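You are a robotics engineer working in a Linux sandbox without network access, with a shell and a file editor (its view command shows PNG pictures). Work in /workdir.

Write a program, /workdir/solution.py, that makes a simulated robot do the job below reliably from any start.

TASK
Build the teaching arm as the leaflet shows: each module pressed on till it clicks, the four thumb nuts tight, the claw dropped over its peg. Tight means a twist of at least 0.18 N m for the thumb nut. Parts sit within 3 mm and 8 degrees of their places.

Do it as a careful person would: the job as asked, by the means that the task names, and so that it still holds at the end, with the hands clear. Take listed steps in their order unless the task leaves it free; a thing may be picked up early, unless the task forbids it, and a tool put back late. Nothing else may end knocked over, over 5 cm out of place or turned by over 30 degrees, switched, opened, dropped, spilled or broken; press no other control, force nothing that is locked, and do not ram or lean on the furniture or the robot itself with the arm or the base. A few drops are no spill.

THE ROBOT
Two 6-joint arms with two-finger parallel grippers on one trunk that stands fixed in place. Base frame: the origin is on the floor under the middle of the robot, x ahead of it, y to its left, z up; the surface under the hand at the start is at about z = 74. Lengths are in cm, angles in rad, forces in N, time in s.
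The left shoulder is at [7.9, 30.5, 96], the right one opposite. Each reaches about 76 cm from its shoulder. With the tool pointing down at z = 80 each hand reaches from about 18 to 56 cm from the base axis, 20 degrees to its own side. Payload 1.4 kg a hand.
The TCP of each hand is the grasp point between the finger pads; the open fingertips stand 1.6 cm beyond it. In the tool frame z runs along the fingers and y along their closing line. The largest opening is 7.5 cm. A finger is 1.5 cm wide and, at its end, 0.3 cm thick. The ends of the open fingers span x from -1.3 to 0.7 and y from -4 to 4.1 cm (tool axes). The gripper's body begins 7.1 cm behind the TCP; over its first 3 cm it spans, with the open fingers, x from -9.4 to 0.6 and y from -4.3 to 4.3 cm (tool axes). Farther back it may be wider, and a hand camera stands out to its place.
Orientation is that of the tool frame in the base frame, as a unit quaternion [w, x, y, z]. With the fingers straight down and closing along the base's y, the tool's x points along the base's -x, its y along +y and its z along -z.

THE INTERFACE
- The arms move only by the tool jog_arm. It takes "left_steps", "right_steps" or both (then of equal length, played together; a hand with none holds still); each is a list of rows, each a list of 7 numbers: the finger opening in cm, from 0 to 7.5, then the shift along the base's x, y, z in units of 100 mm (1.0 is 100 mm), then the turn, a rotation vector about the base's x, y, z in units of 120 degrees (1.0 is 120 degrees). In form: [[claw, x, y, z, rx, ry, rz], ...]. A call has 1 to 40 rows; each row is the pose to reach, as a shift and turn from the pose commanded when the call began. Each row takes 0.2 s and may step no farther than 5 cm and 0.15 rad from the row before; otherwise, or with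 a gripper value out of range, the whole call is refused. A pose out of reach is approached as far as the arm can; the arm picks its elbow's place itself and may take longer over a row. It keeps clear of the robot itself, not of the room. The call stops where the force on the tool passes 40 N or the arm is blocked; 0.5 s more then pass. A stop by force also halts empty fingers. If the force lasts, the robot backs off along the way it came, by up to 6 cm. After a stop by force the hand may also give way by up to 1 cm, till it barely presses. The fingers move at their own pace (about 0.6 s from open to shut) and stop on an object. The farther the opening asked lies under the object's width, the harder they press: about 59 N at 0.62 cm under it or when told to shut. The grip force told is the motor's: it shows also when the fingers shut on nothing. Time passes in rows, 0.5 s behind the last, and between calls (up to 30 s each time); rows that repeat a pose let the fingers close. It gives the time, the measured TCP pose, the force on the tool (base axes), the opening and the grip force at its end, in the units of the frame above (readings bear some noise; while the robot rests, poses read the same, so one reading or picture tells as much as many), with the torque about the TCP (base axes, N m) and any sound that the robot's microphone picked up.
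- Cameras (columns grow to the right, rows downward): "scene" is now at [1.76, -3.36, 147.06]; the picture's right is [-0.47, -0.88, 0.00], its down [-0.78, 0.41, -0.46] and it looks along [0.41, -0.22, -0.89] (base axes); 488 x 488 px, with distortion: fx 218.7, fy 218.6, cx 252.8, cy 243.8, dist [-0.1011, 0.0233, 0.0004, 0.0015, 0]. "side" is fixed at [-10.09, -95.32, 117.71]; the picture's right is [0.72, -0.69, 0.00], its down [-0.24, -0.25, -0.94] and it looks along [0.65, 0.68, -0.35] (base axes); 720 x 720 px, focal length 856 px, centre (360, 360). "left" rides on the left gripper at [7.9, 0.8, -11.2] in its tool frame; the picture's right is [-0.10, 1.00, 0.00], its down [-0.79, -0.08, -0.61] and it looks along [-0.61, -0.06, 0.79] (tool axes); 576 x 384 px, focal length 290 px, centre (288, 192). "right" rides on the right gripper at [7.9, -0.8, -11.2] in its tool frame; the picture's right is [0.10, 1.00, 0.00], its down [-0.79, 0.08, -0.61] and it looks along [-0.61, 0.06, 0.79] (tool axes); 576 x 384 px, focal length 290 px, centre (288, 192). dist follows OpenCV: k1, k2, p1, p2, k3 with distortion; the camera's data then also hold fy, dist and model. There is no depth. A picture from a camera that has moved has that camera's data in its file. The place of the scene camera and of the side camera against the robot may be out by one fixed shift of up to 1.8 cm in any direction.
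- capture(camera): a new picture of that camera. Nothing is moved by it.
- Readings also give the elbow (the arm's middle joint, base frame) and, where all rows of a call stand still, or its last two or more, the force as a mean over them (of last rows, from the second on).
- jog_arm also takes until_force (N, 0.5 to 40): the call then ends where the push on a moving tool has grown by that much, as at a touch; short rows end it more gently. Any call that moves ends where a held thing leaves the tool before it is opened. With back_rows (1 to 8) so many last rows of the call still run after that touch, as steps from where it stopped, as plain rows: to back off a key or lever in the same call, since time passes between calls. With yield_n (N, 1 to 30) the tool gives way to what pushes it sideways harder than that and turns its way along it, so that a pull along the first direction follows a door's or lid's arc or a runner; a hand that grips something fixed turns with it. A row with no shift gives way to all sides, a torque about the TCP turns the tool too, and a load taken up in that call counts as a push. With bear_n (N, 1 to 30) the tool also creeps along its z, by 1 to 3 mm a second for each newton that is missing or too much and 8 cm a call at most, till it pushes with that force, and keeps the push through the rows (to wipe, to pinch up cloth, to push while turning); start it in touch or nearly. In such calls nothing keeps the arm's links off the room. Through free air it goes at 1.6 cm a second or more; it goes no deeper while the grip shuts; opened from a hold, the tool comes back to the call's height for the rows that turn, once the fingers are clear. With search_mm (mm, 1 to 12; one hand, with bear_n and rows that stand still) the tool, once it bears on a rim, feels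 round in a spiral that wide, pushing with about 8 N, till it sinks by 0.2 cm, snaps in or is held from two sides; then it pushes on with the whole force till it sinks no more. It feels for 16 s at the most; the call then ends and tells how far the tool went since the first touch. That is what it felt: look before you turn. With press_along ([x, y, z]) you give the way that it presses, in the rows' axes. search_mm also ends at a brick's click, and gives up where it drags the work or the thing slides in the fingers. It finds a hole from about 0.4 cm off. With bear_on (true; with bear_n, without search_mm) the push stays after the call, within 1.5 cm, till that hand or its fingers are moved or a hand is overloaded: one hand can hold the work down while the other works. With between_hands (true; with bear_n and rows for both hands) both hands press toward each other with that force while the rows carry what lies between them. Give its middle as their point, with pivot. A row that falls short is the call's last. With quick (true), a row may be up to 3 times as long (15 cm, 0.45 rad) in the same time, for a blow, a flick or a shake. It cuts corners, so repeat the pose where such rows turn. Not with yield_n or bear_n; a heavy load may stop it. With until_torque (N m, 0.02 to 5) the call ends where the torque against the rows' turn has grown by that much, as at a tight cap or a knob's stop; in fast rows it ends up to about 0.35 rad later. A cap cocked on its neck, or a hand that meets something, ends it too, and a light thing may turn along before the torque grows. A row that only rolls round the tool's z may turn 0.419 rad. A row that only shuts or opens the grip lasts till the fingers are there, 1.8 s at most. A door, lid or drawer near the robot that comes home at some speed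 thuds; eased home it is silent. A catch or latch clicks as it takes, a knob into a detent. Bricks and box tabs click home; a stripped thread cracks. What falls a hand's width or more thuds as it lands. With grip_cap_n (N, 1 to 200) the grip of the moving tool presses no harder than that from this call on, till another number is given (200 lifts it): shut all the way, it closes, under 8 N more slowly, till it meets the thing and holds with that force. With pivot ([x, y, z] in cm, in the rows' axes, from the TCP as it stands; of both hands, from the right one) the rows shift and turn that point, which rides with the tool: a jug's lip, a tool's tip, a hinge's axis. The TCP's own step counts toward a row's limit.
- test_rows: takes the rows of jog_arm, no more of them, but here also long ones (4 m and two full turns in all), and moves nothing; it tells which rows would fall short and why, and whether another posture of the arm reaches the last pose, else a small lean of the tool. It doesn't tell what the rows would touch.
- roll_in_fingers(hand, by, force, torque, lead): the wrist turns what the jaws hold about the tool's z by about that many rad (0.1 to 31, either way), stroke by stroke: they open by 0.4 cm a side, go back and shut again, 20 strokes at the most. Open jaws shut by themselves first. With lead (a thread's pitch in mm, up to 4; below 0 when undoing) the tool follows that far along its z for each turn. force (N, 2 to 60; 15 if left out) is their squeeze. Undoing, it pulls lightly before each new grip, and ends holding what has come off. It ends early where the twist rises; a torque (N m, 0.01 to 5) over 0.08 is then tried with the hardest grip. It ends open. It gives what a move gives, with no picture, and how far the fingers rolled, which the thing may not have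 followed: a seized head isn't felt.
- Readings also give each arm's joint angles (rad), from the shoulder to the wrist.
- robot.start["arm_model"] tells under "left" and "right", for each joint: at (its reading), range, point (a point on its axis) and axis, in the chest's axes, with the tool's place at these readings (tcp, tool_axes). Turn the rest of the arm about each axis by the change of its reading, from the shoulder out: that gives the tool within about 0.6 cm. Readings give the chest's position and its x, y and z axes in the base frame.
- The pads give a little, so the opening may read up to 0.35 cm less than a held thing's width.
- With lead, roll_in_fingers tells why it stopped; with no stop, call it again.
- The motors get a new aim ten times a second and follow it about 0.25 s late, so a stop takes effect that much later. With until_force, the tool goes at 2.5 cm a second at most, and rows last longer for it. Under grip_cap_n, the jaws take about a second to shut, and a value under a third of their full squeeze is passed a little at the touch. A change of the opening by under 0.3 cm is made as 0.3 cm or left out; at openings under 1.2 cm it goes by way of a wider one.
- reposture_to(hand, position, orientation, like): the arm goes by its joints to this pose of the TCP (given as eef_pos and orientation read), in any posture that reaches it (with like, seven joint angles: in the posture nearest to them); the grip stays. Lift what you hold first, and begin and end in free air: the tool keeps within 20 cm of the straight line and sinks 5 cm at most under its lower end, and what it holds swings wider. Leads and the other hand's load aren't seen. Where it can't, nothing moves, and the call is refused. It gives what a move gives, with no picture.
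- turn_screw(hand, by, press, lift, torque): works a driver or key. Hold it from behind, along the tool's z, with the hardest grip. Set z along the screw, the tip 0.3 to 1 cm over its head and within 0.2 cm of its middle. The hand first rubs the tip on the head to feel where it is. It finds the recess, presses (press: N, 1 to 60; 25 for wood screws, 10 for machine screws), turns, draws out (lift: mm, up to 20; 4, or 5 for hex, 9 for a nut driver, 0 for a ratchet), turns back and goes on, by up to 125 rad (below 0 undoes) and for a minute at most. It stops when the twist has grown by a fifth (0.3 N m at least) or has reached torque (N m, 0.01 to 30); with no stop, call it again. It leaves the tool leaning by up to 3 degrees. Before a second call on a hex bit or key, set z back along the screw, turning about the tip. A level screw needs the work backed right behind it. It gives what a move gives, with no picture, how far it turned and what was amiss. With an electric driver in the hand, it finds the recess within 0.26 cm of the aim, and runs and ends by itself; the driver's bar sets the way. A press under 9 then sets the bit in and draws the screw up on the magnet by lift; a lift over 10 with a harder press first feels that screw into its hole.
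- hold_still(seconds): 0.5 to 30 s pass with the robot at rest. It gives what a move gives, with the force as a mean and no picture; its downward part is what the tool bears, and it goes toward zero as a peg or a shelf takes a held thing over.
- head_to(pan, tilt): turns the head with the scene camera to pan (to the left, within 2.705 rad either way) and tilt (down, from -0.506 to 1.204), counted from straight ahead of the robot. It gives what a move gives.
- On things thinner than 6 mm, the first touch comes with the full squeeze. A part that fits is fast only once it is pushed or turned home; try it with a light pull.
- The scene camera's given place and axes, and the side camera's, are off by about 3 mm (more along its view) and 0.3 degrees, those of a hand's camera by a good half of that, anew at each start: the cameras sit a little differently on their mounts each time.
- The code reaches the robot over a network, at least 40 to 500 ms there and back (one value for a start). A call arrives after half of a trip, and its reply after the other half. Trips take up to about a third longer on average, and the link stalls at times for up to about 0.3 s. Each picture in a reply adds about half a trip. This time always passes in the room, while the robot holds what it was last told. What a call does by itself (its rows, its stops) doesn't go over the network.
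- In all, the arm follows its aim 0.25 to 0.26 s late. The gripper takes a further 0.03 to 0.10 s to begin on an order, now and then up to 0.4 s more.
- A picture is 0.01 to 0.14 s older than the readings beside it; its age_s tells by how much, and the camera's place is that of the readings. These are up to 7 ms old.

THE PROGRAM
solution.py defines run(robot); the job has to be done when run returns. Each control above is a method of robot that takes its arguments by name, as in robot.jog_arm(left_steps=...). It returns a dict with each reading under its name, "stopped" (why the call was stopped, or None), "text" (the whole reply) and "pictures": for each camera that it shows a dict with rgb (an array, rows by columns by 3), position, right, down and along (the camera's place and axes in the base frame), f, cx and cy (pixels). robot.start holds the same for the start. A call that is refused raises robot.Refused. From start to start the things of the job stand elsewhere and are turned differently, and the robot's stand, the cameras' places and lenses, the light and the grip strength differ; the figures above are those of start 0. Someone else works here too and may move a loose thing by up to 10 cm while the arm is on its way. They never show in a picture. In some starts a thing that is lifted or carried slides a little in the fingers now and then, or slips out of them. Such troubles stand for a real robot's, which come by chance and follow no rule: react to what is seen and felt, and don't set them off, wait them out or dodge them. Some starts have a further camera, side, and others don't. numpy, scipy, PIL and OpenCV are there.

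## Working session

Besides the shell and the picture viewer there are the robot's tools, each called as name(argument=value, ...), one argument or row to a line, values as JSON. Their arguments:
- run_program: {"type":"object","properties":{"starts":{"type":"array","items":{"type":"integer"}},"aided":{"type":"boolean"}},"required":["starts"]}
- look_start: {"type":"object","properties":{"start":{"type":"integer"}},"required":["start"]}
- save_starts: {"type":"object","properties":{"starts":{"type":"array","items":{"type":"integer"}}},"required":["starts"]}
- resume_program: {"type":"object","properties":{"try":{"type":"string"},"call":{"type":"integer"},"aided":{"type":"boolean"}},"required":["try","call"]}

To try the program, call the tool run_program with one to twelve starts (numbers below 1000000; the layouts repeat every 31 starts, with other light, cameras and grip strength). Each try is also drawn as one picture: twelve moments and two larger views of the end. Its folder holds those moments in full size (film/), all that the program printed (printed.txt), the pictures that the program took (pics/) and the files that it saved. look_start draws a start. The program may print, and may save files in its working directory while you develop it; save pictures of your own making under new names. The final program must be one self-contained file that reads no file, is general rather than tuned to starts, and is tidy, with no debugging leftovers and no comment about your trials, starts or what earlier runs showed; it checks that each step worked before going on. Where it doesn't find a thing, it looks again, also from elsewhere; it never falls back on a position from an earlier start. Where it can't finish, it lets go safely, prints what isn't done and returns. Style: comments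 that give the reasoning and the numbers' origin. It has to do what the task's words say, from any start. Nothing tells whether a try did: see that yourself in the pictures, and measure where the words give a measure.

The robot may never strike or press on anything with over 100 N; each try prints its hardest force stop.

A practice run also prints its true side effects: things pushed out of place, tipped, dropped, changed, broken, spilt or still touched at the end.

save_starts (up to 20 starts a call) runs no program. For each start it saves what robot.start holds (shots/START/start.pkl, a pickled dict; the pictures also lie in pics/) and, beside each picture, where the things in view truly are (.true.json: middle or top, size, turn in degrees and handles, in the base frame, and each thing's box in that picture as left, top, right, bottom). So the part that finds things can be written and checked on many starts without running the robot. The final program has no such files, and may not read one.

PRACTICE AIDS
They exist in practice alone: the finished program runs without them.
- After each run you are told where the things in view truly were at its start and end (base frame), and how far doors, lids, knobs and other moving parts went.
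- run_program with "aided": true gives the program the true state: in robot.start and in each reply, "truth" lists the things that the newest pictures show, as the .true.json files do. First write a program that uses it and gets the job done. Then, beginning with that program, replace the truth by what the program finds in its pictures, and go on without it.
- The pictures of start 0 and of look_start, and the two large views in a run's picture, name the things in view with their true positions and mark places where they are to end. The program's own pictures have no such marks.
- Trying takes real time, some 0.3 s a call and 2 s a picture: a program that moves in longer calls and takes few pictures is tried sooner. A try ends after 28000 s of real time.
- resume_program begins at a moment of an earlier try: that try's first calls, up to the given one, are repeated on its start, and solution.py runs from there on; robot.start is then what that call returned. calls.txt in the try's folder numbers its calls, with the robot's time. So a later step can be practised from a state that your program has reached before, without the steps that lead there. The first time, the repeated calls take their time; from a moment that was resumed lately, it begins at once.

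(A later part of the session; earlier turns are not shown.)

```bash
cd /workdir; cat src/b_shapes.py; cat dev/par.json; cat src/c_vision.py
```

```text
# ---------------------------------------------------------------- the kit's shapes
import json
PAR = json.load(open('/workdir/dev/par.json'))


class NS:
    def __init__(self, d):
        self.__dict__.update(d)


def seat(x, y, length, width, w, z):
    return ([box(WHITE, span(x, length), span(y + s * (width - w) / 2, w), z) for s in SIDES]
            + [box(WHITE, span(x + s * (length - w) / 2, w), span(y, width), z) for s in SIDES])


def build(name, par=None):
    p = NS(par or PAR[name]); S = SIDES
    if name == 'base':
        o = [box(SLATE, p.lx, p.ly, (p.z - p.th, p.z))]
        for x in (p.sx0, p.sx1):
            for s in S: o += [rod(STEEL, p.sd, x, s * p.sy, (p.z, p.tz)), rod(ALU, p.sd, x, s * p.sy, (p.tz, p.sz))]
        o += seat(p.vx, 0, p.vlx, p.vly, p.fw, (p.z, p.fz)) + seat(p.bx, p.by, p.blx, p.bly, p.fw, (p.z, p.fz)) + seat(p.cx, p.cy, p.clx, p.cly, p.fw, (p.z, p.fz))
        o += [rod(BLACK, p.ud, a * p.ux, b * p.uy, (0, .15)) for a in S for b in S]
    if name == 'battery': o = [box(BLUE, p.lx, p.ly, (0, p.z))]
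    if name == 'board': o = [box(BLACK, p.lx, p.ly, (0, p.z)), box(GREEN, p.gx, p.gy, (p.z, p.gz)), box(WHITE, span(p.hx, p.hlx), p.hly, (p.gz, p.hz)), box(GOLD, span(p.hx, p.plx), p.ply, (p.hz, p.pz)), box(BLACK, span(p.chx, p.chl), span(p.chy, p.chl), (p.gz, p.chz)), box(WHITE, span(p.wx, p.wlx), span(p.wy, p.wly), (p.gz, p.wz))]
    if name == 'radio': o = [box(RED, p.lx, p.ly, (0, p.z)), box(ALU, p.mx, p.my, (p.z, p.z + .04))]
    if name == 'servo': o = [box(BLACK, p.lx, p.ly, (0, p.b0)), box(STEEL, p.lx, p.ly, (p.b0, p.b1)), box(BLACK, p.lx, p.ly, (p.b1, p.z)), rod(WHITE, p.cd, 0, 0, (p.z, p.cz)), box(GOLD, p.px, p.py, (p.cz, p.pz))]
    if name == 'spacer': o = [rod(ALU, p.d, 0, 0, (0, p.z)), rod(BLACK, p.hd, 0, 0, (-.01, p.z + .01))]
    if name == 'nut': o = [rod(GOLD, p.d, 0, 0, (0, p.z)), rod(ANY, p.hd, 0, 0, (-.01, p.z + .01))]
    if name == 'deck':
        o = [box(ORANGE, p.lx - .1, p.wy, (0, p.z))] + [box(ORANGE, span(s * (p.lx - p.ew) / 2, p.ew), p.ly, (0, p.z)) for s in S]
        o += [rod(ANY, p.hd, a * p.hx, b * p.hy, (p.z - .01, p.z + .01)) for a in S for b in S] + [rod(ANY, p.cd, 0, 0, (p.z - .01, p.z + .01))]
    if name in ('stand', 'tray'): o = [box(WHITE, p.lx, p.ly, (0, p.z))]
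    if name == 'disc': o = [rod(WHITE, p.d, 0, 0, (0, p.z)), box(GREY, p.px, p.py, (p.z, p.pz))]
    if name == 'shoulder': o = [box(ORANGE, p.ox, p.oy, (0, p.oz)), box(BLACK, p.lx, p.ly, (p.oz, p.z)), box(GREY, p.px, p.py, (p.z, p.pz)), rod(WHITE, p.hd, 0, (-p.ly / 2 - p.ht, p.ly / 2 + p.ht), p.hz)]
    if name == 'elbow': o = [box(BLACK, p.lx, p.ly, (0, p.z)), box(GREY, p.px, p.py, (p.z, p.pz)), rod(WHITE, p.hd, 0, (-p.ly / 2 - p.ht, p.ly / 2 + p.ht), p.hz)]
    if name == 'upper':
        o = [box(ORANGE, p.lx, span(s * (p.ly - p.t) / 2, p.t), (0, p.z)) for s in S] + [box(SLATE, p.ix, p.ly - 2 * p.t, (0, p.b)), box(GREY, p.ix, p.ly - 2 * p.t, (p.t0, p.z)), box(GREY, p.px, p.py, (p.z, p.pz))]
        o += [rod(ANY, p.hd, 0, span(s * (p.ly - p.t) / 2, p.t + .02), z) for s in S for z in (p.h0, p.h1)]
    if name == 'forearm':
        o = [box(ORANGE, (p.x0, p.x1), p.ly, (0, p.z))] + [box(ORANGE, (p.x1, p.x2), span(s * (p.ly - p.t) / 2, p.t), (0, p.z)) for s in S] + [box(ORANGE, (p.x1, p.x3), p.fy, (0, p.fz)), box(GREY, p.px, p.py, (p.z, p.pz)), box(GREY, span(p.qx, p.qlx), p.qly, (p.fz, p.qz))]
    if name == 'head': o = [box(WHITE, p.lx, p.ly, (0, p.z)), rod(BLACK, p.hd, (p.lx / 2, p.lx / 2 + p.ht), 0, p.hz)]
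    if name == 'claw':
        o = [box(BLACK, p.lx, p.ly, (0, p.z))] + [rod(WHITE, p.gd, p.gx, s * p.gy, (p.z, p.gz)) for s in S]
        for s in S:
            for (x0, y0), (x1, y1) in (((p.ax, p.ay), (p.bx, p.by)), ((p.bx, p.by), (p.cx, p.cy))):
                o.append(box(GREY, span((x0 + x1) / 2, np.hypot(x1 - x0, y1 - y0)), span(s * (y0 + y1) / 2, p.t), (p.z0, p.z1), s * np.arctan2(y1 - y0, x1 - x0)))
    if name == 'leaflet':
        sheet = Shape([box(WHITE, (0, p.h), p.w, (-p.t, 0)), box(ANY, (p.m, p.h - p.m), p.w - 2 * p.m, (0, .02))])
        o = sheet.placed(pose((0, 0, p.z), about(1, -p.a))) + [box(WHITE, (0.5, p.fx), p.fy, (0, .2))]
    return Shape(o)


SHAPES = {name: build(name) for name in PAR}
{"base": {"lx": 21.763756425982727, "ly": 12.998564881405228, "z": 1.3847565493870104, "th": 0.613913407506845, "sx0": -8.70134681655288, "sx1": 0.2940481399647604, "sy": 3.5973462478066773, "sd": 0.5578383630839895, "sz": 6.377361940308913, "tz": 5.596767322504801, "vx": -4.2125964077667435, "vlx": 4.651026954657235, "vly": 2.6671666439488018, "fw": 0.2883249887748796, "fz": 1.8738609493224145, "bx": 6.788311368432419, "by": -3.790780056573499, "blx": 6.2870130892409515, "bly": 3.6910893762438115, "cx": 6.788456530080891, "cy": 3.017396968561507, "clx": 6.266918007137804, "cly": 4.6664474482489995, "ux": 9.48243357137854, "uy": 5.084780315906296, "ud": 3.1669665637715596}, "battery": {"lx": 5.5189411164819235, "ly": 2.931634371593075, "z": 1.780910641876308}, "board": {"lx": 5.481211059887385, "ly": 3.9070750939152035, "z": 1.3469654694261748, "gz": 1.4429692053847805, "gx": 5.284561544850192, "gy": 3.699966150324314, "hx": 1.3899936571876577, "hlx": 1.3758406317102958, "hly": 2.373958973133451, "hz": 1.7068307906927813, "plx": 0.43169047637958097, "ply": 1.5450815965445113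, "pz": 2.336820490333595, "chx": -1.276605215053638, "chy": -0.08315614990932793, "chl": 1.3566323701908212, "chz": 1.5608140716755312, "wx": -1.308605959013767, "wy": 1.400873547004168, "wlx": 2.2029405375250333, "wly": 0.5942191776227942, "wz": 1.6200955344978794}, "radio": {"lx": 1.3459621203790717, "ly": 2.3401082985244885, "z": 1.9289544210314906, "mx": 0.8266029289062, "my": 1.6570847819066974}, "servo": {"lx": 3.9167936727838732, "ly": 1.9261145022301427, "z": 3.5040528100544153, "b0": 1.1129726643153393, "b1": 2.2893518827854487, "cd": 1.4816061995995244, "cz": 4.4224027143062115, "px": 0.9701120837597934, "py": 0.549015939402447, "pz": 5.22315855295605}, "spacer": {"d": 1.3942496765404768, "z": 3.7688563354284086, "hd": 0.6252336030869177}, "nut": {"d": 2.584636176716596, "z": 1.2349998807560856, "hd": 0.600662273985721}, "deck": {"lx": 11.183319241106537, "ly": 9.367779097861218, "z": 0.5426148959240921, "ew": 2.1755466317831726, "wy": 5.195143947464931, "hx": 4.50105972235735, "hy": 3.599660307811932, "hd": 0.6754525786149082, "cd": 1.5891647768128152}, "stand": {"lx": 10.347777541640347, "ly": 7.889151207061777, "z": 0.33585313295667}, "tray": {"lx": 19.97970598731179, "ly": 9.949568898423196, "z": 0.6993999160574293}, "disc": {"d": 5.17525165524647, "z": 1.2681582816568775, "px": 1.335119847896459, "py": 0.7906507244624265, "pz": 2.158600569189736}, "shoulder": {"lx": 4.15096232026368, "ly": 2.3410249842732176, "z": 3.3470674569789285, "oz": 0.7864599358873863, "ox": 4.196048387847681, "oy": 2.400479429150848, "hd": 2.009240872054835, "hz": 2.0794330075630367, "ht": 0.2280307379598817, "px": 1.3588144613617792, "py": 0.8296815269057987, "pz": 4.2388252740312025}, "upper": {"lx": 2.959386716779611, "ly": 2.9647913380091615, "t": 0.30164520523852095, "z": 5.754659977901804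, "ix": 2.738884109395692, "b": 1.3532696900480723, "t0": 4.982693106626547, "px": 1.33826126558276, "py": 0.8422581409222836, "pz": 6.631966900053144, "hd": 1.0493247667316135, "h0": 2.2830929564946745, "h1": 3.9862862169089435}, "elbow": {"lx": 3.1499392219660933, "ly": 1.9361028833843512, "z": 2.6610808560098467, "hd": 1.5003516385947648, "hz": 1.6780723844152245, "ht": 0.21936242032527495, "px": 1.3599486978601523, "py": 0.8297968298502265, "pz": 3.5387890901628545}, "forearm": {"x0": -1.380616250325721, "x1": 1.380323187225016, "ly": 2.379715547960999, "z": 1.737237323386489, "x2": 5.770419859856463, "t": 0.2785973551013794, "fz": 0.4525653028037128, "fy": 1.9289572741156222, "x3": 8.935586793991906, "px": 1.3232415482921431, "py": 0.809548150895805, "pz": 2.629299805296559, "qx": 7.493734881324024, "qlx": 1.3561820295370308, "qly": 0.8128187582277069, "qz": 1.3426127596328077}, "head": {"lx": 2.1817776464920544, "ly": 2.5731011544208147, "z": 2.3531080782299667, "hd": 1.2493484305646085, "hz": 1.5749103901786194, "ht": 0.4822049622934568}, "claw": {"lx": 2.9534266930285247, "ly": 3.312106687932998, "z": 1.9708068500734122, "gx": 0.4939260116013774, "gy": 0.8009220194197119, "gd": 1.3884868362628047, "gz": 2.194452107649224, "ax": 1.3937232698801731, "ay": 1.3058926536277458, "bx": 3.652846559031525, "by": 2.2819208167046856, "cx": 6.002409411814406, "cy": 1.413454138119001, "t": 0.5865493450852145, "z0": 0.021188837444813015, "z1": 1.1326142743443004}, "leaflet": {"h": 30.0, "w": 41.5, "t": 0.4, "m": 0.8, "z": 0.3, "a": 1.08, "fx": 16.0, "fy": 42.0}}

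# ---------------------------------------------------------------- pictures

def colour_features(rgb):
    """Log red/green, log blue/green and log brightness: light and colour cast only shift them."""
    log = np.log(np.asarray(rgb, 'f4') + 10)
    return np.stack([log[..., 0] - log[..., 1], log[..., 2] - log[..., 1], log.mean(-1)], -1)


_d = json.load(open('/workdir/dev/col.json'))
TINT = np.array(_d['mu'], 'f4')
_COV = np.array(_d['cov'])
WHITEN = np.linalg.cholesky(np.linalg.inv(_COV)).astype('f4')


def misfit(features, colour):
    z = np.einsum('...i,...ij->...j', features - TINT[colour], WHITEN[colour])
    return (z * z).sum(-1)


def likeness(features, colour):
    """Log likelihood of a colour: zero at four standard deviations, long-tailed for shadows."""
    z = (features - TINT[colour]) @ WHITEN[colour]
    return (6 - 5 * np.log1p((z * z).sum(-1) / 7)).astype('f4')


class View:
    """One hand-camera picture, its colours taken relative to the blue of the table."""

    def __init__(self, picture, table_tint):
        self.rgb = picture['rgb'].astype('f4')
        self.size = np.array(self.rgb.shape[1::-1])
        self.focal = picture['f']
        self.centre = np.array([picture['cx'], picture['cy']]) - .5
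        axes = np.array([picture['right'], picture['down'], picture['along']]).T
        self.reported = pose(picture['position'], nearest_rotation(axes))
        self.features = colour_features(cv2.GaussianBlur(self.rgb, (0, 0), .6)) - table_tint

    def project(self, points):
        return points[..., :2] / np.maximum(points[..., 2:], .5) * self.focal + self.centre

    def rays(self, pixels):
        flat = (pixels.reshape(-1, 2) - self.centre) / self.focal
        return np.c_[flat, np.ones(len(flat))]

    def inside(self, pixels, margin=0):
        return ((pixels >= margin) & (pixels < self.size - 1 - margin)).all(-1)


def sample(image, pixels):
    return cv2.remap(image, pixels.astype('f4'), None, cv2.INTER_LINEAR,
                     borderMode=cv2.BORDER_REPLICATE)


class Edges:
    """The visible edge points of one shape, each with up to three steps in the picture near it."""

    def __init__(self, view, items, k, table, reach):
        self.view, self.count = view, 0
        shape, T = items[k]
        eye = -T[:3, 3] @ T[:3, :3]
        spacing = 4 * max(np.linalg.norm(eye - shape.middle), 8) / view.focal
        points, directions = shape.outline(eye, spacing)
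        seen = move(T, points)
        pixels = view.project(seen)
        tangent = view.project(move(T, points + .02 * directions)) - pixels
        keep = (seen[:, 2] > 3) & view.inside(pixels, 4)
        keep &= np.linalg.norm(tangent, axis=1) * seen[:, 2] > .005 * view.focal
        if keep.sum() < 6:
            return
        self.owners = shape.owners[keep]
        points, z, pixels, tangent = points[keep], seen[keep, 2:], pixels[keep], unit(tangent[keep])
        normal = tangent[:, ::-1] * [1, -1]

        # Rays to both sides of each point tell whether it shows, and between which colours.
        beside = pixels[:, None] + np.array([[-2.2], [-.4], [.4], [2.2]]) * normal[:, None]
        depth, colour, facing, item = (a.reshape(len(z), 4, *a.shape[1:])
                                       for a in cast(items, view.rays(beside), table))
        left, right = colour[:, 1], colour[:, 2]
        keep = (depth[:, 1:3] > z - .25).all(1)
        keep &= ((item[:, 1:3] == k) & (depth[:, 1:3] < z + .35)).any(1)
        keep &= ~((item != k) & (depth < z - .3)).any(1)
        keep &= (left != right) | ((facing[:, 1] * facing[:, 2]).sum(1) < .8)
        if keep.sum() < 6:
            return
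        self.owners = self.owners[keep]
        self.points, self.pixels, self.normal = points[keep], pixels[keep], normal[keep]
        self.count = len(self.points)
        left, right, colour = left[keep], right[keep], colour[keep]
        self.left, self.right = left, right
        vague = np.isin(left, (ANY, STEEL)) | np.isin(right, (ANY, STEEL))
        narrow = (colour[:, 0] != left) | (colour[:, 3] != right)
        self.trust = (np.where(left == right, .25, 1) * np.where(narrow, .4, 1)
                      * np.where(vague, .5, 1))
        self._match(tangent[keep], left, right, vague, reach)

    def _match(self, tangent, left, right, vague, reach):
        """Scores every step along each normal by its strength and the colours to its sides."""
        offsets = np.arange(-reach - 2, reach + 2.1, .5)
        line = self.pixels[:, None] + offsets[:, None] * self.normal[:, None]
        profile = sum(sample(self.view.rgb, line + s * tangent[:, None]) for s in (-1.2, 0, 1.2))
        rise = (profile[:, 5:-3] - profile[:, 3:-5]) / 3
        strength = np.sqrt(rise.mean(-1) ** 2 + .5 * rise.var(-1))
        features = sample(self.view.features, line)
        fit = 1 / (1 + (misfit(features[:, :-8], left[:, None]) / 45) ** 2)
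        fit /= 1 + (misfit(features[:, 8:], right[:, None]) / 45) ** 2
        weight = np.array([2, 2, 1.])
        wanted = (TINT[right] - TINT[left]) * weight
        got = (features[:, 7:-1] - features[:, 1:-7]) * weight
        agreement = np.clip(.2 + 1.3 * (unit(got) * unit(wanted)[:, None]).sum(-1), 0, 1)
        distinct = ~vague & (np.linalg.norm(wanted, axis=1) > .3)
        score = fit * np.where(distinct[:, None], agreement, .6) / (1 + (8 / (strength + .1)) ** 2)
        before, at, after = strength[:, :-2], strength[:, 1:-1], strength[:, 2:]
        score = score[:, 1:-1] * ((at >= before) & (at > after))
        vertex = np.clip(.5 * (before - after) / np.minimum(before - 2 * at + after, -1e-6), -1, 1)
        best = np.argsort(-score, 1)[:, :3]
        self.weights = np.take_along_axis(score, best, 1)
        self.offsets = np.take_along_axis(offsets[5:-5] + .5 * vertex, best, 1)

    def system(self, T, blur):
        """Residuals, weights and slopes for a step of the shape, given as T in camera axes."""
        seen = move(T, self.points)
        shift = ((self.view.project(seen) - self.pixels) * self.normal).sum(1)
        residuals = self.offsets - shift[:, None]
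        weights = self.weights * np.exp(-.5 * (residuals / blur) ** 2)
        total = weights.sum(1)
        self.hit = total / (total + .15)
        lateral = self.normal * self.view.focal / seen[:, 2:]
        slope = np.c_[lateral, -(lateral * seen[:, :2]).sum(1) / seen[:, 2]]
        return ((weights * residuals).sum(1) / (total + 1e-12), self.hit * self.trust,
                np.c_[slope, np.cross(seen - T[:3, 3], slope)])

    def support(self):
        """The share of the expected edges that the picture bears out."""
        return self.hit @ self.trust / self.trust.sum()


class Evidence:
    """How much better each colour explains each pixel than what is known to be there."""

    CELL = 2

    def __init__(self, view, camera, items):
        self.view, self.camera, self.to_camera = view, camera, inv(camera)
        width, height = view.size
        self.pixels = np.stack(np.meshgrid(np.arange(0, width, self.CELL),
                                           np.arange(0, height, self.CELL)), -1)
        features = view.features[::self.CELL, ::self.CELL]
        self.like = np.stack([likeness(features, c) for c in range(len(TINT))])
        self.like[ANY] = 0
        # Beyond the table's rim anything may show, so nothing counts there.
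        blue = cv2.morphologyEx((self.like[TABLE] > 2).astype('u1'), cv2.MORPH_OPEN,
                                np.ones((5, 5)))
        self.on_table = np.zeros_like(blue)
        if blue.any():
            cv2.fillConvexPoly(self.on_table, cv2.convexHull(cv2.findNonZero(blue)), 1)
        self.back = np.maximum(self.like[TABLE], 0)
        self.depth = np.full(self.back.shape, np.inf)
        self.explain(items)

    def explain(self, items):
        """Takes known things (shape, pose in the base frame) out of the running."""
        depth, colour, _, item = (a.reshape(self.back.shape + a.shape[1:]) for a in cast(
            [(s, self.to_camera @ T) for s, T in items], self.view.rays(self.pixels),
            self.to_camera @ pose(UP * TABLE_Z)))
        for c in np.unique(colour[item >= 0]):
            covered = (colour == c) & (item >= 0)
            grown = cv2.dilate(covered.astype('u1'), np.ones((3, 3))) > 0
            self.back[grown] = np.maximum(self.back, self.like[WHITE if c == ANY else c])[grown]
        self.depth = np.minimum(self.depth, np.where(item >= 0, depth, np.inf))

    def score(self, shape, poses, thinning=1):
        """Per pose: the gain summed over the surface (cm2), the area that shows, that in all."""
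        places, normals, colours, areas = (a[::thinning] for a in shape.skin())
        seen = (self.to_camera @ poses).astype('f4')
        eyes = -(seen[:, None, :3, 3] @ seen[:, :3, :3])[:, 0]
        facing = thinning * areas * np.maximum(unit(eyes - shape.middle) @ normals.T, 0)
        x, y, z = np.moveaxis(seen[:, :3, :3] @ places.T.astype('f4') + seen[:, :3, 3:], 1, 0)
        scale = self.view.focal / self.CELL / np.maximum(z, 1)
        u = (x * scale + (self.view.centre[0] / self.CELL + .5)).astype(int)
        v = (y * scale + (self.view.centre[1] / self.CELL + .5)).astype(int)
        rows, columns = self.back.shape
        inside = (u > 0) & (u < columns) & (v > 0) & (v < rows) & (z > 3)
        cell = (v * columns + u) * inside
        weight = facing * (inside & (self.depth.take(cell) > z - .5) & (colours != ANY))
        gain = self.like.take(cell + colours * self.back.size) - self.back.take(cell)
        return (np.clip(gain, -3, 3) * weight).sum(1), weight.sum(1), facing.sum(1)

    def spots(self, shape, height):
        """Places at this height where some colour of the shape lies unexplained."""
        _, _, colours, areas = shape.skin()
        main = [c for c in set(colours) - {ANY} if areas[colours == c].sum() > .12 * areas.sum()]
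        free = (self.like[main].max(0) - self.back > 1.5) & (self.on_table > 0)
        free = cv2.morphologyEx(free.astype('u1'), cv2.MORPH_OPEN, np.ones((2, 2))) > 0
        rays = self.view.rays(self.pixels[free]) @ self.camera[:3, :3].T
        rays = rays[rays[:, 2] < -.2]
        return self.camera[:3, 3] + rays * (height - self.camera[2, 3]) / rays[:, 2:]
```

```bash
cd /workdir; cat src/d_belief.py src/e_arm.py
```

```text
# ---------------------------------------------------------------- what is where

class Filter:
    """One Kalman filter over both arms' reading errors and the poses of all things."""

    def __init__(self):
        self.cov = np.zeros((0, 0))
        self.members = []

    def enrol(self, member, spread):
        old = len(self.cov)
        self.cov = np.pad(self.cov, (0, len(spread)))
        member.index = np.arange(old, len(self.cov))
        self.members.append(member)
        self.loosen(member, spread)

    def loosen(self, member, spread, axes=None):
        """Adds uncertainty, along the member's own axes if these are given."""
        noise = np.diag(np.square(spread))
        if axes is not None:
            both = np.kron(np.eye(2), axes)
            noise = both @ noise @ both.T
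        self.cov[np.ix_(member.index, member.index)] += noise

    def fade(self, member, keep, spread):
        """Keeps this share of what was known about the member; the rest becomes fresh doubt."""
        self.cov[member.index] *= keep
        self.cov[:, member.index] *= keep
        self.loosen(member, np.sqrt(1 - keep ** 2) * np.asarray(spread))

    def shift(self, step):
        for member in self.members:
            member.shift(step[member.index])

    def observe(self, slopes, residual, spread):
        innovation = slopes @ self.cov @ slopes.T + np.diag(np.square(spread))
        gain = np.linalg.solve(innovation, slopes @ self.cov).T
        self.shift(gain @ residual)
        self.settle(gain @ slopes @ self.cov)

    def settle(self, drop):
        self.cov -= drop
        self.cov = (self.cov + self.cov.T) / 2

    def spread(self, slopes):
        return np.sqrt(np.maximum(((slopes @ self.cov) * slopes).sum(1), 0))


class Frame:
    """An uncertain pose within a parent frame (None: the robot's base frame)."""

    def __init__(self, kalman, parent, local, spread):
        self.kalman, self.parent, self.local = kalman, parent, local
        kalman.enrol(self, spread)

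    def shift(self, step):
        self.local = nudged(self.local, step)

    @property
    def pose(self):
        return self.parent.pose @ self.local if self.parent else self.local

    def locate(self):
        """The pose in the base frame and its slopes with respect to the filter's state."""
        T, slopes = (self.parent.locate() if self.parent
                     else (np.eye(4), np.zeros((6, len(self.kalman.cov)))))
        R = T[:3, :3]
        slopes[:3] -= cross_matrix(R @ self.local[:3, 3]) @ slopes[3:]
        slopes[:3, self.index[:3]] += R
        slopes[3:, self.index[3:]] += R
        return T @ self.local, slopes

    def within(self, other):
        """As locate, but in the axes of another frame."""
        return relative(other.locate(), self.locate()) if other else self.locate()

    def attach(self, parent):
        """Rides with a new parent from now on, without moving."""
        self.local, slopes = self.within(parent)
        self.parent = parent
        cov = self.kalman.cov
        cov[self.index] = slopes @ cov
        cov[:, self.index] = cov @ slopes.T

    def restart(self, parent, local, spread):
        self.parent, self.local = parent, local
        self.kalman.fade(self, 0, spread)

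    def insist(self, other, wanted, spread):
        """Feeds in that the pose within the other frame is the wanted one (inf: not known)."""
        T, slopes = self.within(other)
        known = np.isfinite(spread)
        self.kalman.observe(slopes[known], step_between(T, wanted)[known], np.array(spread)[known])

    def rides_on(self, other):
        return self.parent is other or (isinstance(self.parent, Frame)
                                        and self.parent.rides_on(other))


def relative(outer, inner):
    (A, slopes_a), (B, slopes_b) = outer, inner
    slopes = slopes_b - slopes_a
    slopes[:3] += cross_matrix(B[:3, 3] - A[:3, 3]) @ slopes_a[3:]
    R = A[:3, :3].T
    return inv(A) @ B, np.vstack([R @ slopes[:3], R @ slopes[3:]])


def spread6(across, up, lean, yaw):
    return np.array([across, across, up, lean * DEG, lean * DEG, yaw * DEG])


class Thing(Frame):
    def __init__(self, kalman, name):
        super().__init__(kalman, None, np.eye(4), np.zeros(6))
        self.name, self.kind = name, name.rstrip(' 1234')
        self.shape = SHAPES[self.kind]
        self.known = False
        self.support = None


def fit_edges(kalman, view, camera, things, others, ceiling=14.):
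    """Pulls the filter's state until the edges of the things lie on those in the picture.

    Returns the step made, the fall in covariance that goes with it, and each thing's edges.
    others() gives what else may hide them, as (shape, pose in the base frame).
    """
    total, drop = np.zeros(len(kalman.cov)), np.zeros_like(kalman.cov)
    edges = {}
    while True:
        eye = camera.locate()
        to_camera = inv(eye[0])
        placed = [relative(eye, thing.locate()) for thing in things]
        items = [(thing.shape, T) for thing, (T, _) in zip(things, placed)]
        items += [(shape, to_camera @ T) for shape, T in others()]
        table = to_camera @ pose(UP * TABLE_Z)
        edges, slopes, reaches = {}, [], []
        for k, (thing, (T, slope)) in enumerate(zip(things, placed)):
            doubt = np.sqrt(np.maximum(((slope @ (kalman.cov - drop)) * slope).sum(1), 0))
            play = doubt[:3].max() + .5 * thing.shape.radius * doubt[3:].max()
            distance = max(np.linalg.norm(move(T, thing.shape.middle)), 8)
            reach = np.ceil(np.clip(2.5 + 2.5 * play * view.focal / distance, 3, ceiling))
            found = Edges(view, items, k, table, reach)
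            if found.count:
                edges[thing] = found
                slopes.append(slope)
                reaches.append(reach)
        if not edges:
            return total, drop, edges
        slopes = np.vstack(slopes)
        spread = kalman.cov @ slopes.T
        prior = slopes @ spread
        for share in np.geomspace(.6, .25, 5):
            to_camera = inv(camera.pose)
            info, pull = np.zeros_like(prior), np.zeros(len(prior))
            for k, ((thing, found), reach) in enumerate(zip(edges.items(), reaches)):
                T = to_camera @ thing.pose
                blur = share * reach
                residual, weight, slope = found.system(T, blur)
                weighted = slope.T * weight / (1.3 * blur) ** 2
                # Blur and bevels bias all edges of a thing alike, which caps what they can tell.
                distance = np.linalg.norm(T[:3, 3])
                ray = T[:3, 3] / distance
                floor = np.diag([(.25 * distance / view.focal) ** 2] * 3
                                + [(distance / view.focal * .3 / thing.shape.radius) ** 2] * 3)
                floor[:3, :3] += np.outer(ray, ray) * (
                    .2 * distance ** 2 / view.focal / thing.shape.radius) ** 2
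                damping = np.linalg.inv(np.eye(6) + weighted @ slope @ floor)
                rows = slice(6 * k, 6 * k + 6)
                info[rows, rows] = damping @ weighted @ slope
                pull[rows] = damping @ weighted @ residual
            gain = spread @ np.linalg.inv(np.eye(len(prior)) + info @ prior)
            step = gain @ (pull + info @ (slopes @ total))
            kalman.shift(step - total)
            total = step
        drop = gain @ info @ spread.T
        if max(reaches) <= 4:
            break
        ceiling = max(4., np.ceil(max(reaches) / 2))
    to_camera = inv(camera.pose)
    for thing, found in edges.items():
        found.system(to_camera @ thing.pose, 1.)
    return total, drop, edges


# ---------------------------------------------------------------- the arms

JOINTS = [0, 1, 3, 4, 5, 6]                 # the third of the seven readings is a dummy
DOWN = np.diag([-1., 1., -1.])              # the tool pointing down, closing along y
WIDEST = 7.5

# A finger's sections along the tool's z: (z, x from, x to, thickness), from the hand pictures.
FINGER_SECTIONS = [(1.65, -.8, .25, .28), (-1., -2.8, .5, .72), (-5., -5.6, .4, 2.55),
                   (-7.1, -7.5, .4, 2.7)]


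def finger_section(side, z, x0, x1, thickness):
    return [(x, side * y, z) for x in (x0, x1) for y in (0, thickness)]


FINGERS = {side: [Wedge(finger_section(side, *a), finger_section(side, *b))
                  for a, b in zip(FINGER_SECTIONS, FINGER_SECTIONS[1:])] for side in SIDES}
PALM = Shape([box(FINGER, (-9.4, .6), 13., (-9., -6.))])


def tool_axes(heading, tilt):
    """Fingers down, then swung by tilt about their closing line toward the heading."""
    return about(2, heading) @ about(1, -np.asarray(tilt, float)) @ DOWN


class Setback(Exception):
    """A step went wrong in a way that a fresh attempt may mend."""


class Arm:
    """Kinematics and reading errors of one arm, and the moves that it makes.

    Joint angles are kept in one convention for both arms: swing, shoulder, elbow, wrist pitch,
    wrist yaw and roll, the last two being zero with the tool in the arm's plane.
    """

    # The readings' errors: six joint offsets, the sag of four joints under weight, and a shift.
    ERROR_SPREAD = [.035] * 6 + [.035] * 4 + [.5] * 3
    # What that model leaves over, and the joint travel (rad) after which it is a new draw.
    SLACK, SLACK_TRAVEL = np.array([.07] * 3 + [.25 * DEG] * 3), .6
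    # Friction makes each joint stop about this far short of its command.
    STICTION = np.array([.1, .35, .15, .5, .4, .35]) * DEG

    def __init__(self, robot, side, kalman):
        self.robot, self.side, self.kalman = robot, side, kalman
        model = robot.start['arm_model'][side]
        chest = np.array(robot.start['chest position'])
        points, axes = np.array(model['point'])[JOINTS] + chest, np.array(model['axis'])[JOINTS]
        tool = pose(chest + model['tcp'], nearest_rotation(np.array(model['tool_axes']).T))
        outward = unit((points[1] - points[0]) * [1, 1, 0])
        self.signs = np.sign([axes[0, 2], 1, 1, 1, -axes[4] @ outward, axes[5] @ tool[:3, 2]])
        self.zero = np.array([0, 0, 0, 0, np.pi / 2, 0])
        limits = self.signs * (np.array(model['range'])[JOINTS].T - self.zero)
        self.limits = np.sort(limits, 0)
        q = self.signs * (np.array(model['at'])[JOINTS] - self.zero)
        # Links as complex numbers (up + i outward), each for a joint angle of zero.
        wrist = points[4] + axes[4] * ((points[5] - points[4]) @ axes[4])
        chain = np.vstack([points[:4], wrist])
        self.links = (np.diff(chain @ UP + 1j * chain @ outward)
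                      * np.exp(-1j * np.r_[0, np.cumsum(q[1:4])]))
        self.foot, self.grip_offset = points[0], (tool[:3, 3] - wrist) @ tool[:3, :3]

        self.q, self.aim = q, q
        self.opening = self.gap = WIDEST
        self.errors = np.zeros(len(self.ERROR_SPREAD))
        kalman.enrol(self, self.ERROR_SPREAD)
        self.tool = Frame(kalman, self, np.eye(4), self.SLACK)
        self.table_tint = np.zeros(3, 'f4')
        view = View(robot.start['pictures'][side], self.table_tint)
        self.reported_mount = inv(tool) @ view.reported
        self.camera = Frame(kalman, self.tool, self.reported_mount, [.15] * 3 + [.3 * DEG] * 3)
        self.held = None

    # ---- kinematics

    def skeleton(self, q):
        """Tool poses, and the places of foot, shoulder, elbow, wrist and wrist centre."""
        q = np.asarray(q)
        pitch = np.concatenate([0 * q[..., :1], np.cumsum(q[..., 1:4], -1)], -1)
        plane = np.cumsum(self.links * np.exp(1j * pitch), -1)
        plane = np.concatenate([0 * plane[..., :1], plane], -1)[..., None]
        swing = about(2, q[..., 0])
        joints = self.foot + plane.real * UP + plane.imag * swing[..., None, :, 0]
        R = (swing @ about(1, pitch[..., 3] - np.pi) @ about(0, -q[..., 4])
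             @ about(2, -q[..., 5]) @ DOWN)
        return pose(joints[..., 4, :] + R @ self.grip_offset, R), joints

    def forward(self, q):
        return self.skeleton(q)[0]

    def inverse(self, T):
        """Elbow-up joint angles for poses as the motors read them; NaN where out of reach."""
        wrist = T[..., :3, 3] - T[..., :3, :3] @ self.grip_offset - self.foot
        swing = np.arctan2(wrist[..., 1], wrist[..., 0])
        M = about(2, -swing) @ T[..., :3, :3] @ DOWN
        pitch = np.arctan2(M[..., 0, 2], M[..., 2, 2]) + np.pi
        yaw = np.arcsin(np.clip(M[..., 1, 2], -1, 1))
        roll = -np.arctan2(M[..., 1, 0], M[..., 1, 1])
        column, upper, fore, hand = self.links
        reach = (wrist[..., 2] + 1j * np.hypot(wrist[..., 0], wrist[..., 1])
                 - column - hand * np.exp(1j * pitch))
        cosine = (abs(reach) ** 2 - abs(upper) ** 2 - abs(fore) ** 2) / (2 * abs(upper * fore))
        elbow = np.arccos(np.where(abs(cosine) < 1, cosine, np.nan)) - np.angle(fore / upper)
        shoulder = np.angle(reach) - np.angle(upper + fore * np.exp(1j * elbow))
        return np.stack([swing, shoulder, elbow, pitch - shoulder - elbow, yaw, roll], -1)

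    def room(self, q):
        """The least angle by which joints may still turn; the elbow counts as ending straight."""
        straight = -np.angle(self.links[2] / self.links[1])
        room = np.minimum(q - self.limits[0], self.limits[1] - q).min(-1)
        return np.nan_to_num(np.minimum(room, .5 * (q[..., 2] - straight)), nan=-1.)

    def jacobian(self, q):
        T, joints = self.skeleton(q)
        swing = about(2, q[0])
        yaw_axis = -(swing @ about(1, q[1:4].sum() - np.pi))[:, 0]
        axes = np.array([UP, swing[:, 1], swing[:, 1], swing[:, 1], yaw_axis, T[:3, 2]])
        return np.vstack([np.cross(axes, T[:3, 3] - joints[[0, 1, 2, 3, 4, 4]]).T, axes.T])

    def sag(self, q):
        """The pattern of the weight's torque on the shoulder, elbow and two wrist joints."""
        T, joints = self.skeleton(q)
        hand = T[..., :3, :] @ [-4.4, 0, -14., 1]
        places = np.concatenate([joints, hand[..., None, :]], -2) @ about(2, q[..., 0])
        _, shoulder, elbow, wrist, _, hand = np.moveaxis(places[..., 0], -1, 0)
        sideways = (places[..., 5, 1] - places[..., 4, 1]) * -np.cos(q[..., 1:4].sum(-1))
        return np.stack([hand + elbow + .7 * wrist - 2.7 * shoulder,
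                         hand + .7 * wrist - 1.7 * elbow, hand - wrist, sideways], -1) / 50

    def bent(self, q):
        bent = q + self.errors[:6]
        bent[..., 1:5] += self.sag(q) * self.errors[6:10]
        return bent

    def true_pose(self, q):
        return pose(self.errors[10:]) @ self.forward(self.bent(np.asarray(q)))

    def joints_for(self, T):
        """The readings at which the tool truly has this pose."""
        bent = self.inverse(pose(-self.errors[10:]) @ T @ inv(self.tool.local))
        q = bent
        for _ in range(3):
            q = q + bent - self.bent(q)
        return q

    # ---- the filter's side

    @property
    def pose(self):
        return self.true_pose(self.q)

    def locate(self):
        slopes = np.zeros((6, len(self.kalman.cov)))
        J = self.jacobian(self.bent(self.q))
        slopes[:, self.index] = np.c_[J, J[:, 1:5] * self.sag(self.q), np.eye(6)[:, :3]]
        return self.pose, slopes

    def shift(self, step):
        self.errors = self.errors + step

    def arrive(self, T):
        """Takes in a new reading of the tool's pose."""
        q = self.inverse(T)
        if np.isfinite(q).all():
            keep = np.exp(-np.abs(q - self.q).sum() / self.SLACK_TRAVEL)
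            self.kalman.fade(self.tool, keep, self.SLACK)
            self.tool.local = nudged(np.eye(4), keep * step_between(np.eye(4), self.tool.local))
            self.q = q

    def read(self, reply):
        q = self.signs * (np.array(reply[self.side + '_joint angles'])[JOINTS] - self.zero)
        self.arrive(pose(reply[self.side + '_eef_pos'], self.forward(q)[:3, :3]))
        self.gap = reply[self.side + '_finger_gap']
        self.force = np.array(reply[self.side + '_force'])
        self.torque = np.array(reply[self.side + '_ft_torque'])
        return reply

    def capture(self):
        view = View(self.robot.capture(camera=self.side)['pictures'][self.side], self.table_tint)
        self.recall(view)
        return view

    def recall(self, view):
        """Takes the arm to stand as it did for this picture."""
        self.arrive(view.reported @ inv(self.reported_mount))

    def hand_items(self):
        T = self.tool.pose
        return [(wedge, T @ pose((0, side * self.gap / 2, 0)))
                for side in SIDES for wedge in FINGERS[side]] + [(PALM, T)]

    # ---- moving

    def jog(self, path, openings=None, **options):
        """Plays joint angles row by row; the rows count from the last command."""
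        poses = self.forward(np.array(path))
        openings = [self.opening] * len(poses) if openings is None else openings
        for first in range(0, len(poses), 40):
            start = self.forward(self.aim)
            rows = [[float(opening), *(step_between(start, T) / ([10] * 3 + [120 * DEG] * 3)).tolist()]
                    for T, opening in zip(poses[first:first + 40], openings[first:])]
            reply = self.read(self.robot.jog_arm(**{self.side + '_steps': rows}, **options))
            self.aim, self.opening = np.array(path[first + len(rows) - 1]), rows[-1][0]
            if reply['stopped']:
                self.aim = self.q
                break
        return reply

    def between(self, start, end, stride):
        """Joint angles from start (left out) to end, the tool making at most this stride."""
        poses = self.forward(np.linspace(start, end, 9))
        steps = np.array([step_between(a, b) for a, b in zip(poses, poses[1:])])
        count = 8 * max(np.linalg.norm(steps[:, :3], axis=1).max() / stride,
                        np.linalg.norm(steps[:, 3:], axis=1).max() / min(.13, .045 * stride))
        return list(np.linspace(start, end, max(1, int(np.ceil(count))) + 1)[1:])

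    def creep(self, T, stride=1.2, **options):
        """A short straight move that allows for each joint's friction."""
        lag = np.clip(self.aim - self.q, -self.STICTION, self.STICTION)
        self.aim = self.q + lag
        start = self.tool.pose
        step = step_between(start, T)
        count = int(np.ceil(max(np.linalg.norm(step[:3]) / stride, np.linalg.norm(step[3:]) / .06,
                                1e-3)))
        path = self.joints_for(np.array([nudged(start, step * (k + 1) / count)
                                         for k in range(count)]))
        if not np.isfinite(path).all():
            raise Setback('the arm cannot reach that far')
        rows = []
        for before, q in zip(np.vstack([self.q, path]), path):
            lag = np.clip(lag + 5 * (q - before), -self.STICTION, self.STICTION)
            rows.append(q + lag)
        return self.jog(rows + rows[-1:], **options)

    def grip(self, opening, **options):
        return self.jog([self.aim] * 2, [opening] * 2, **options)
```

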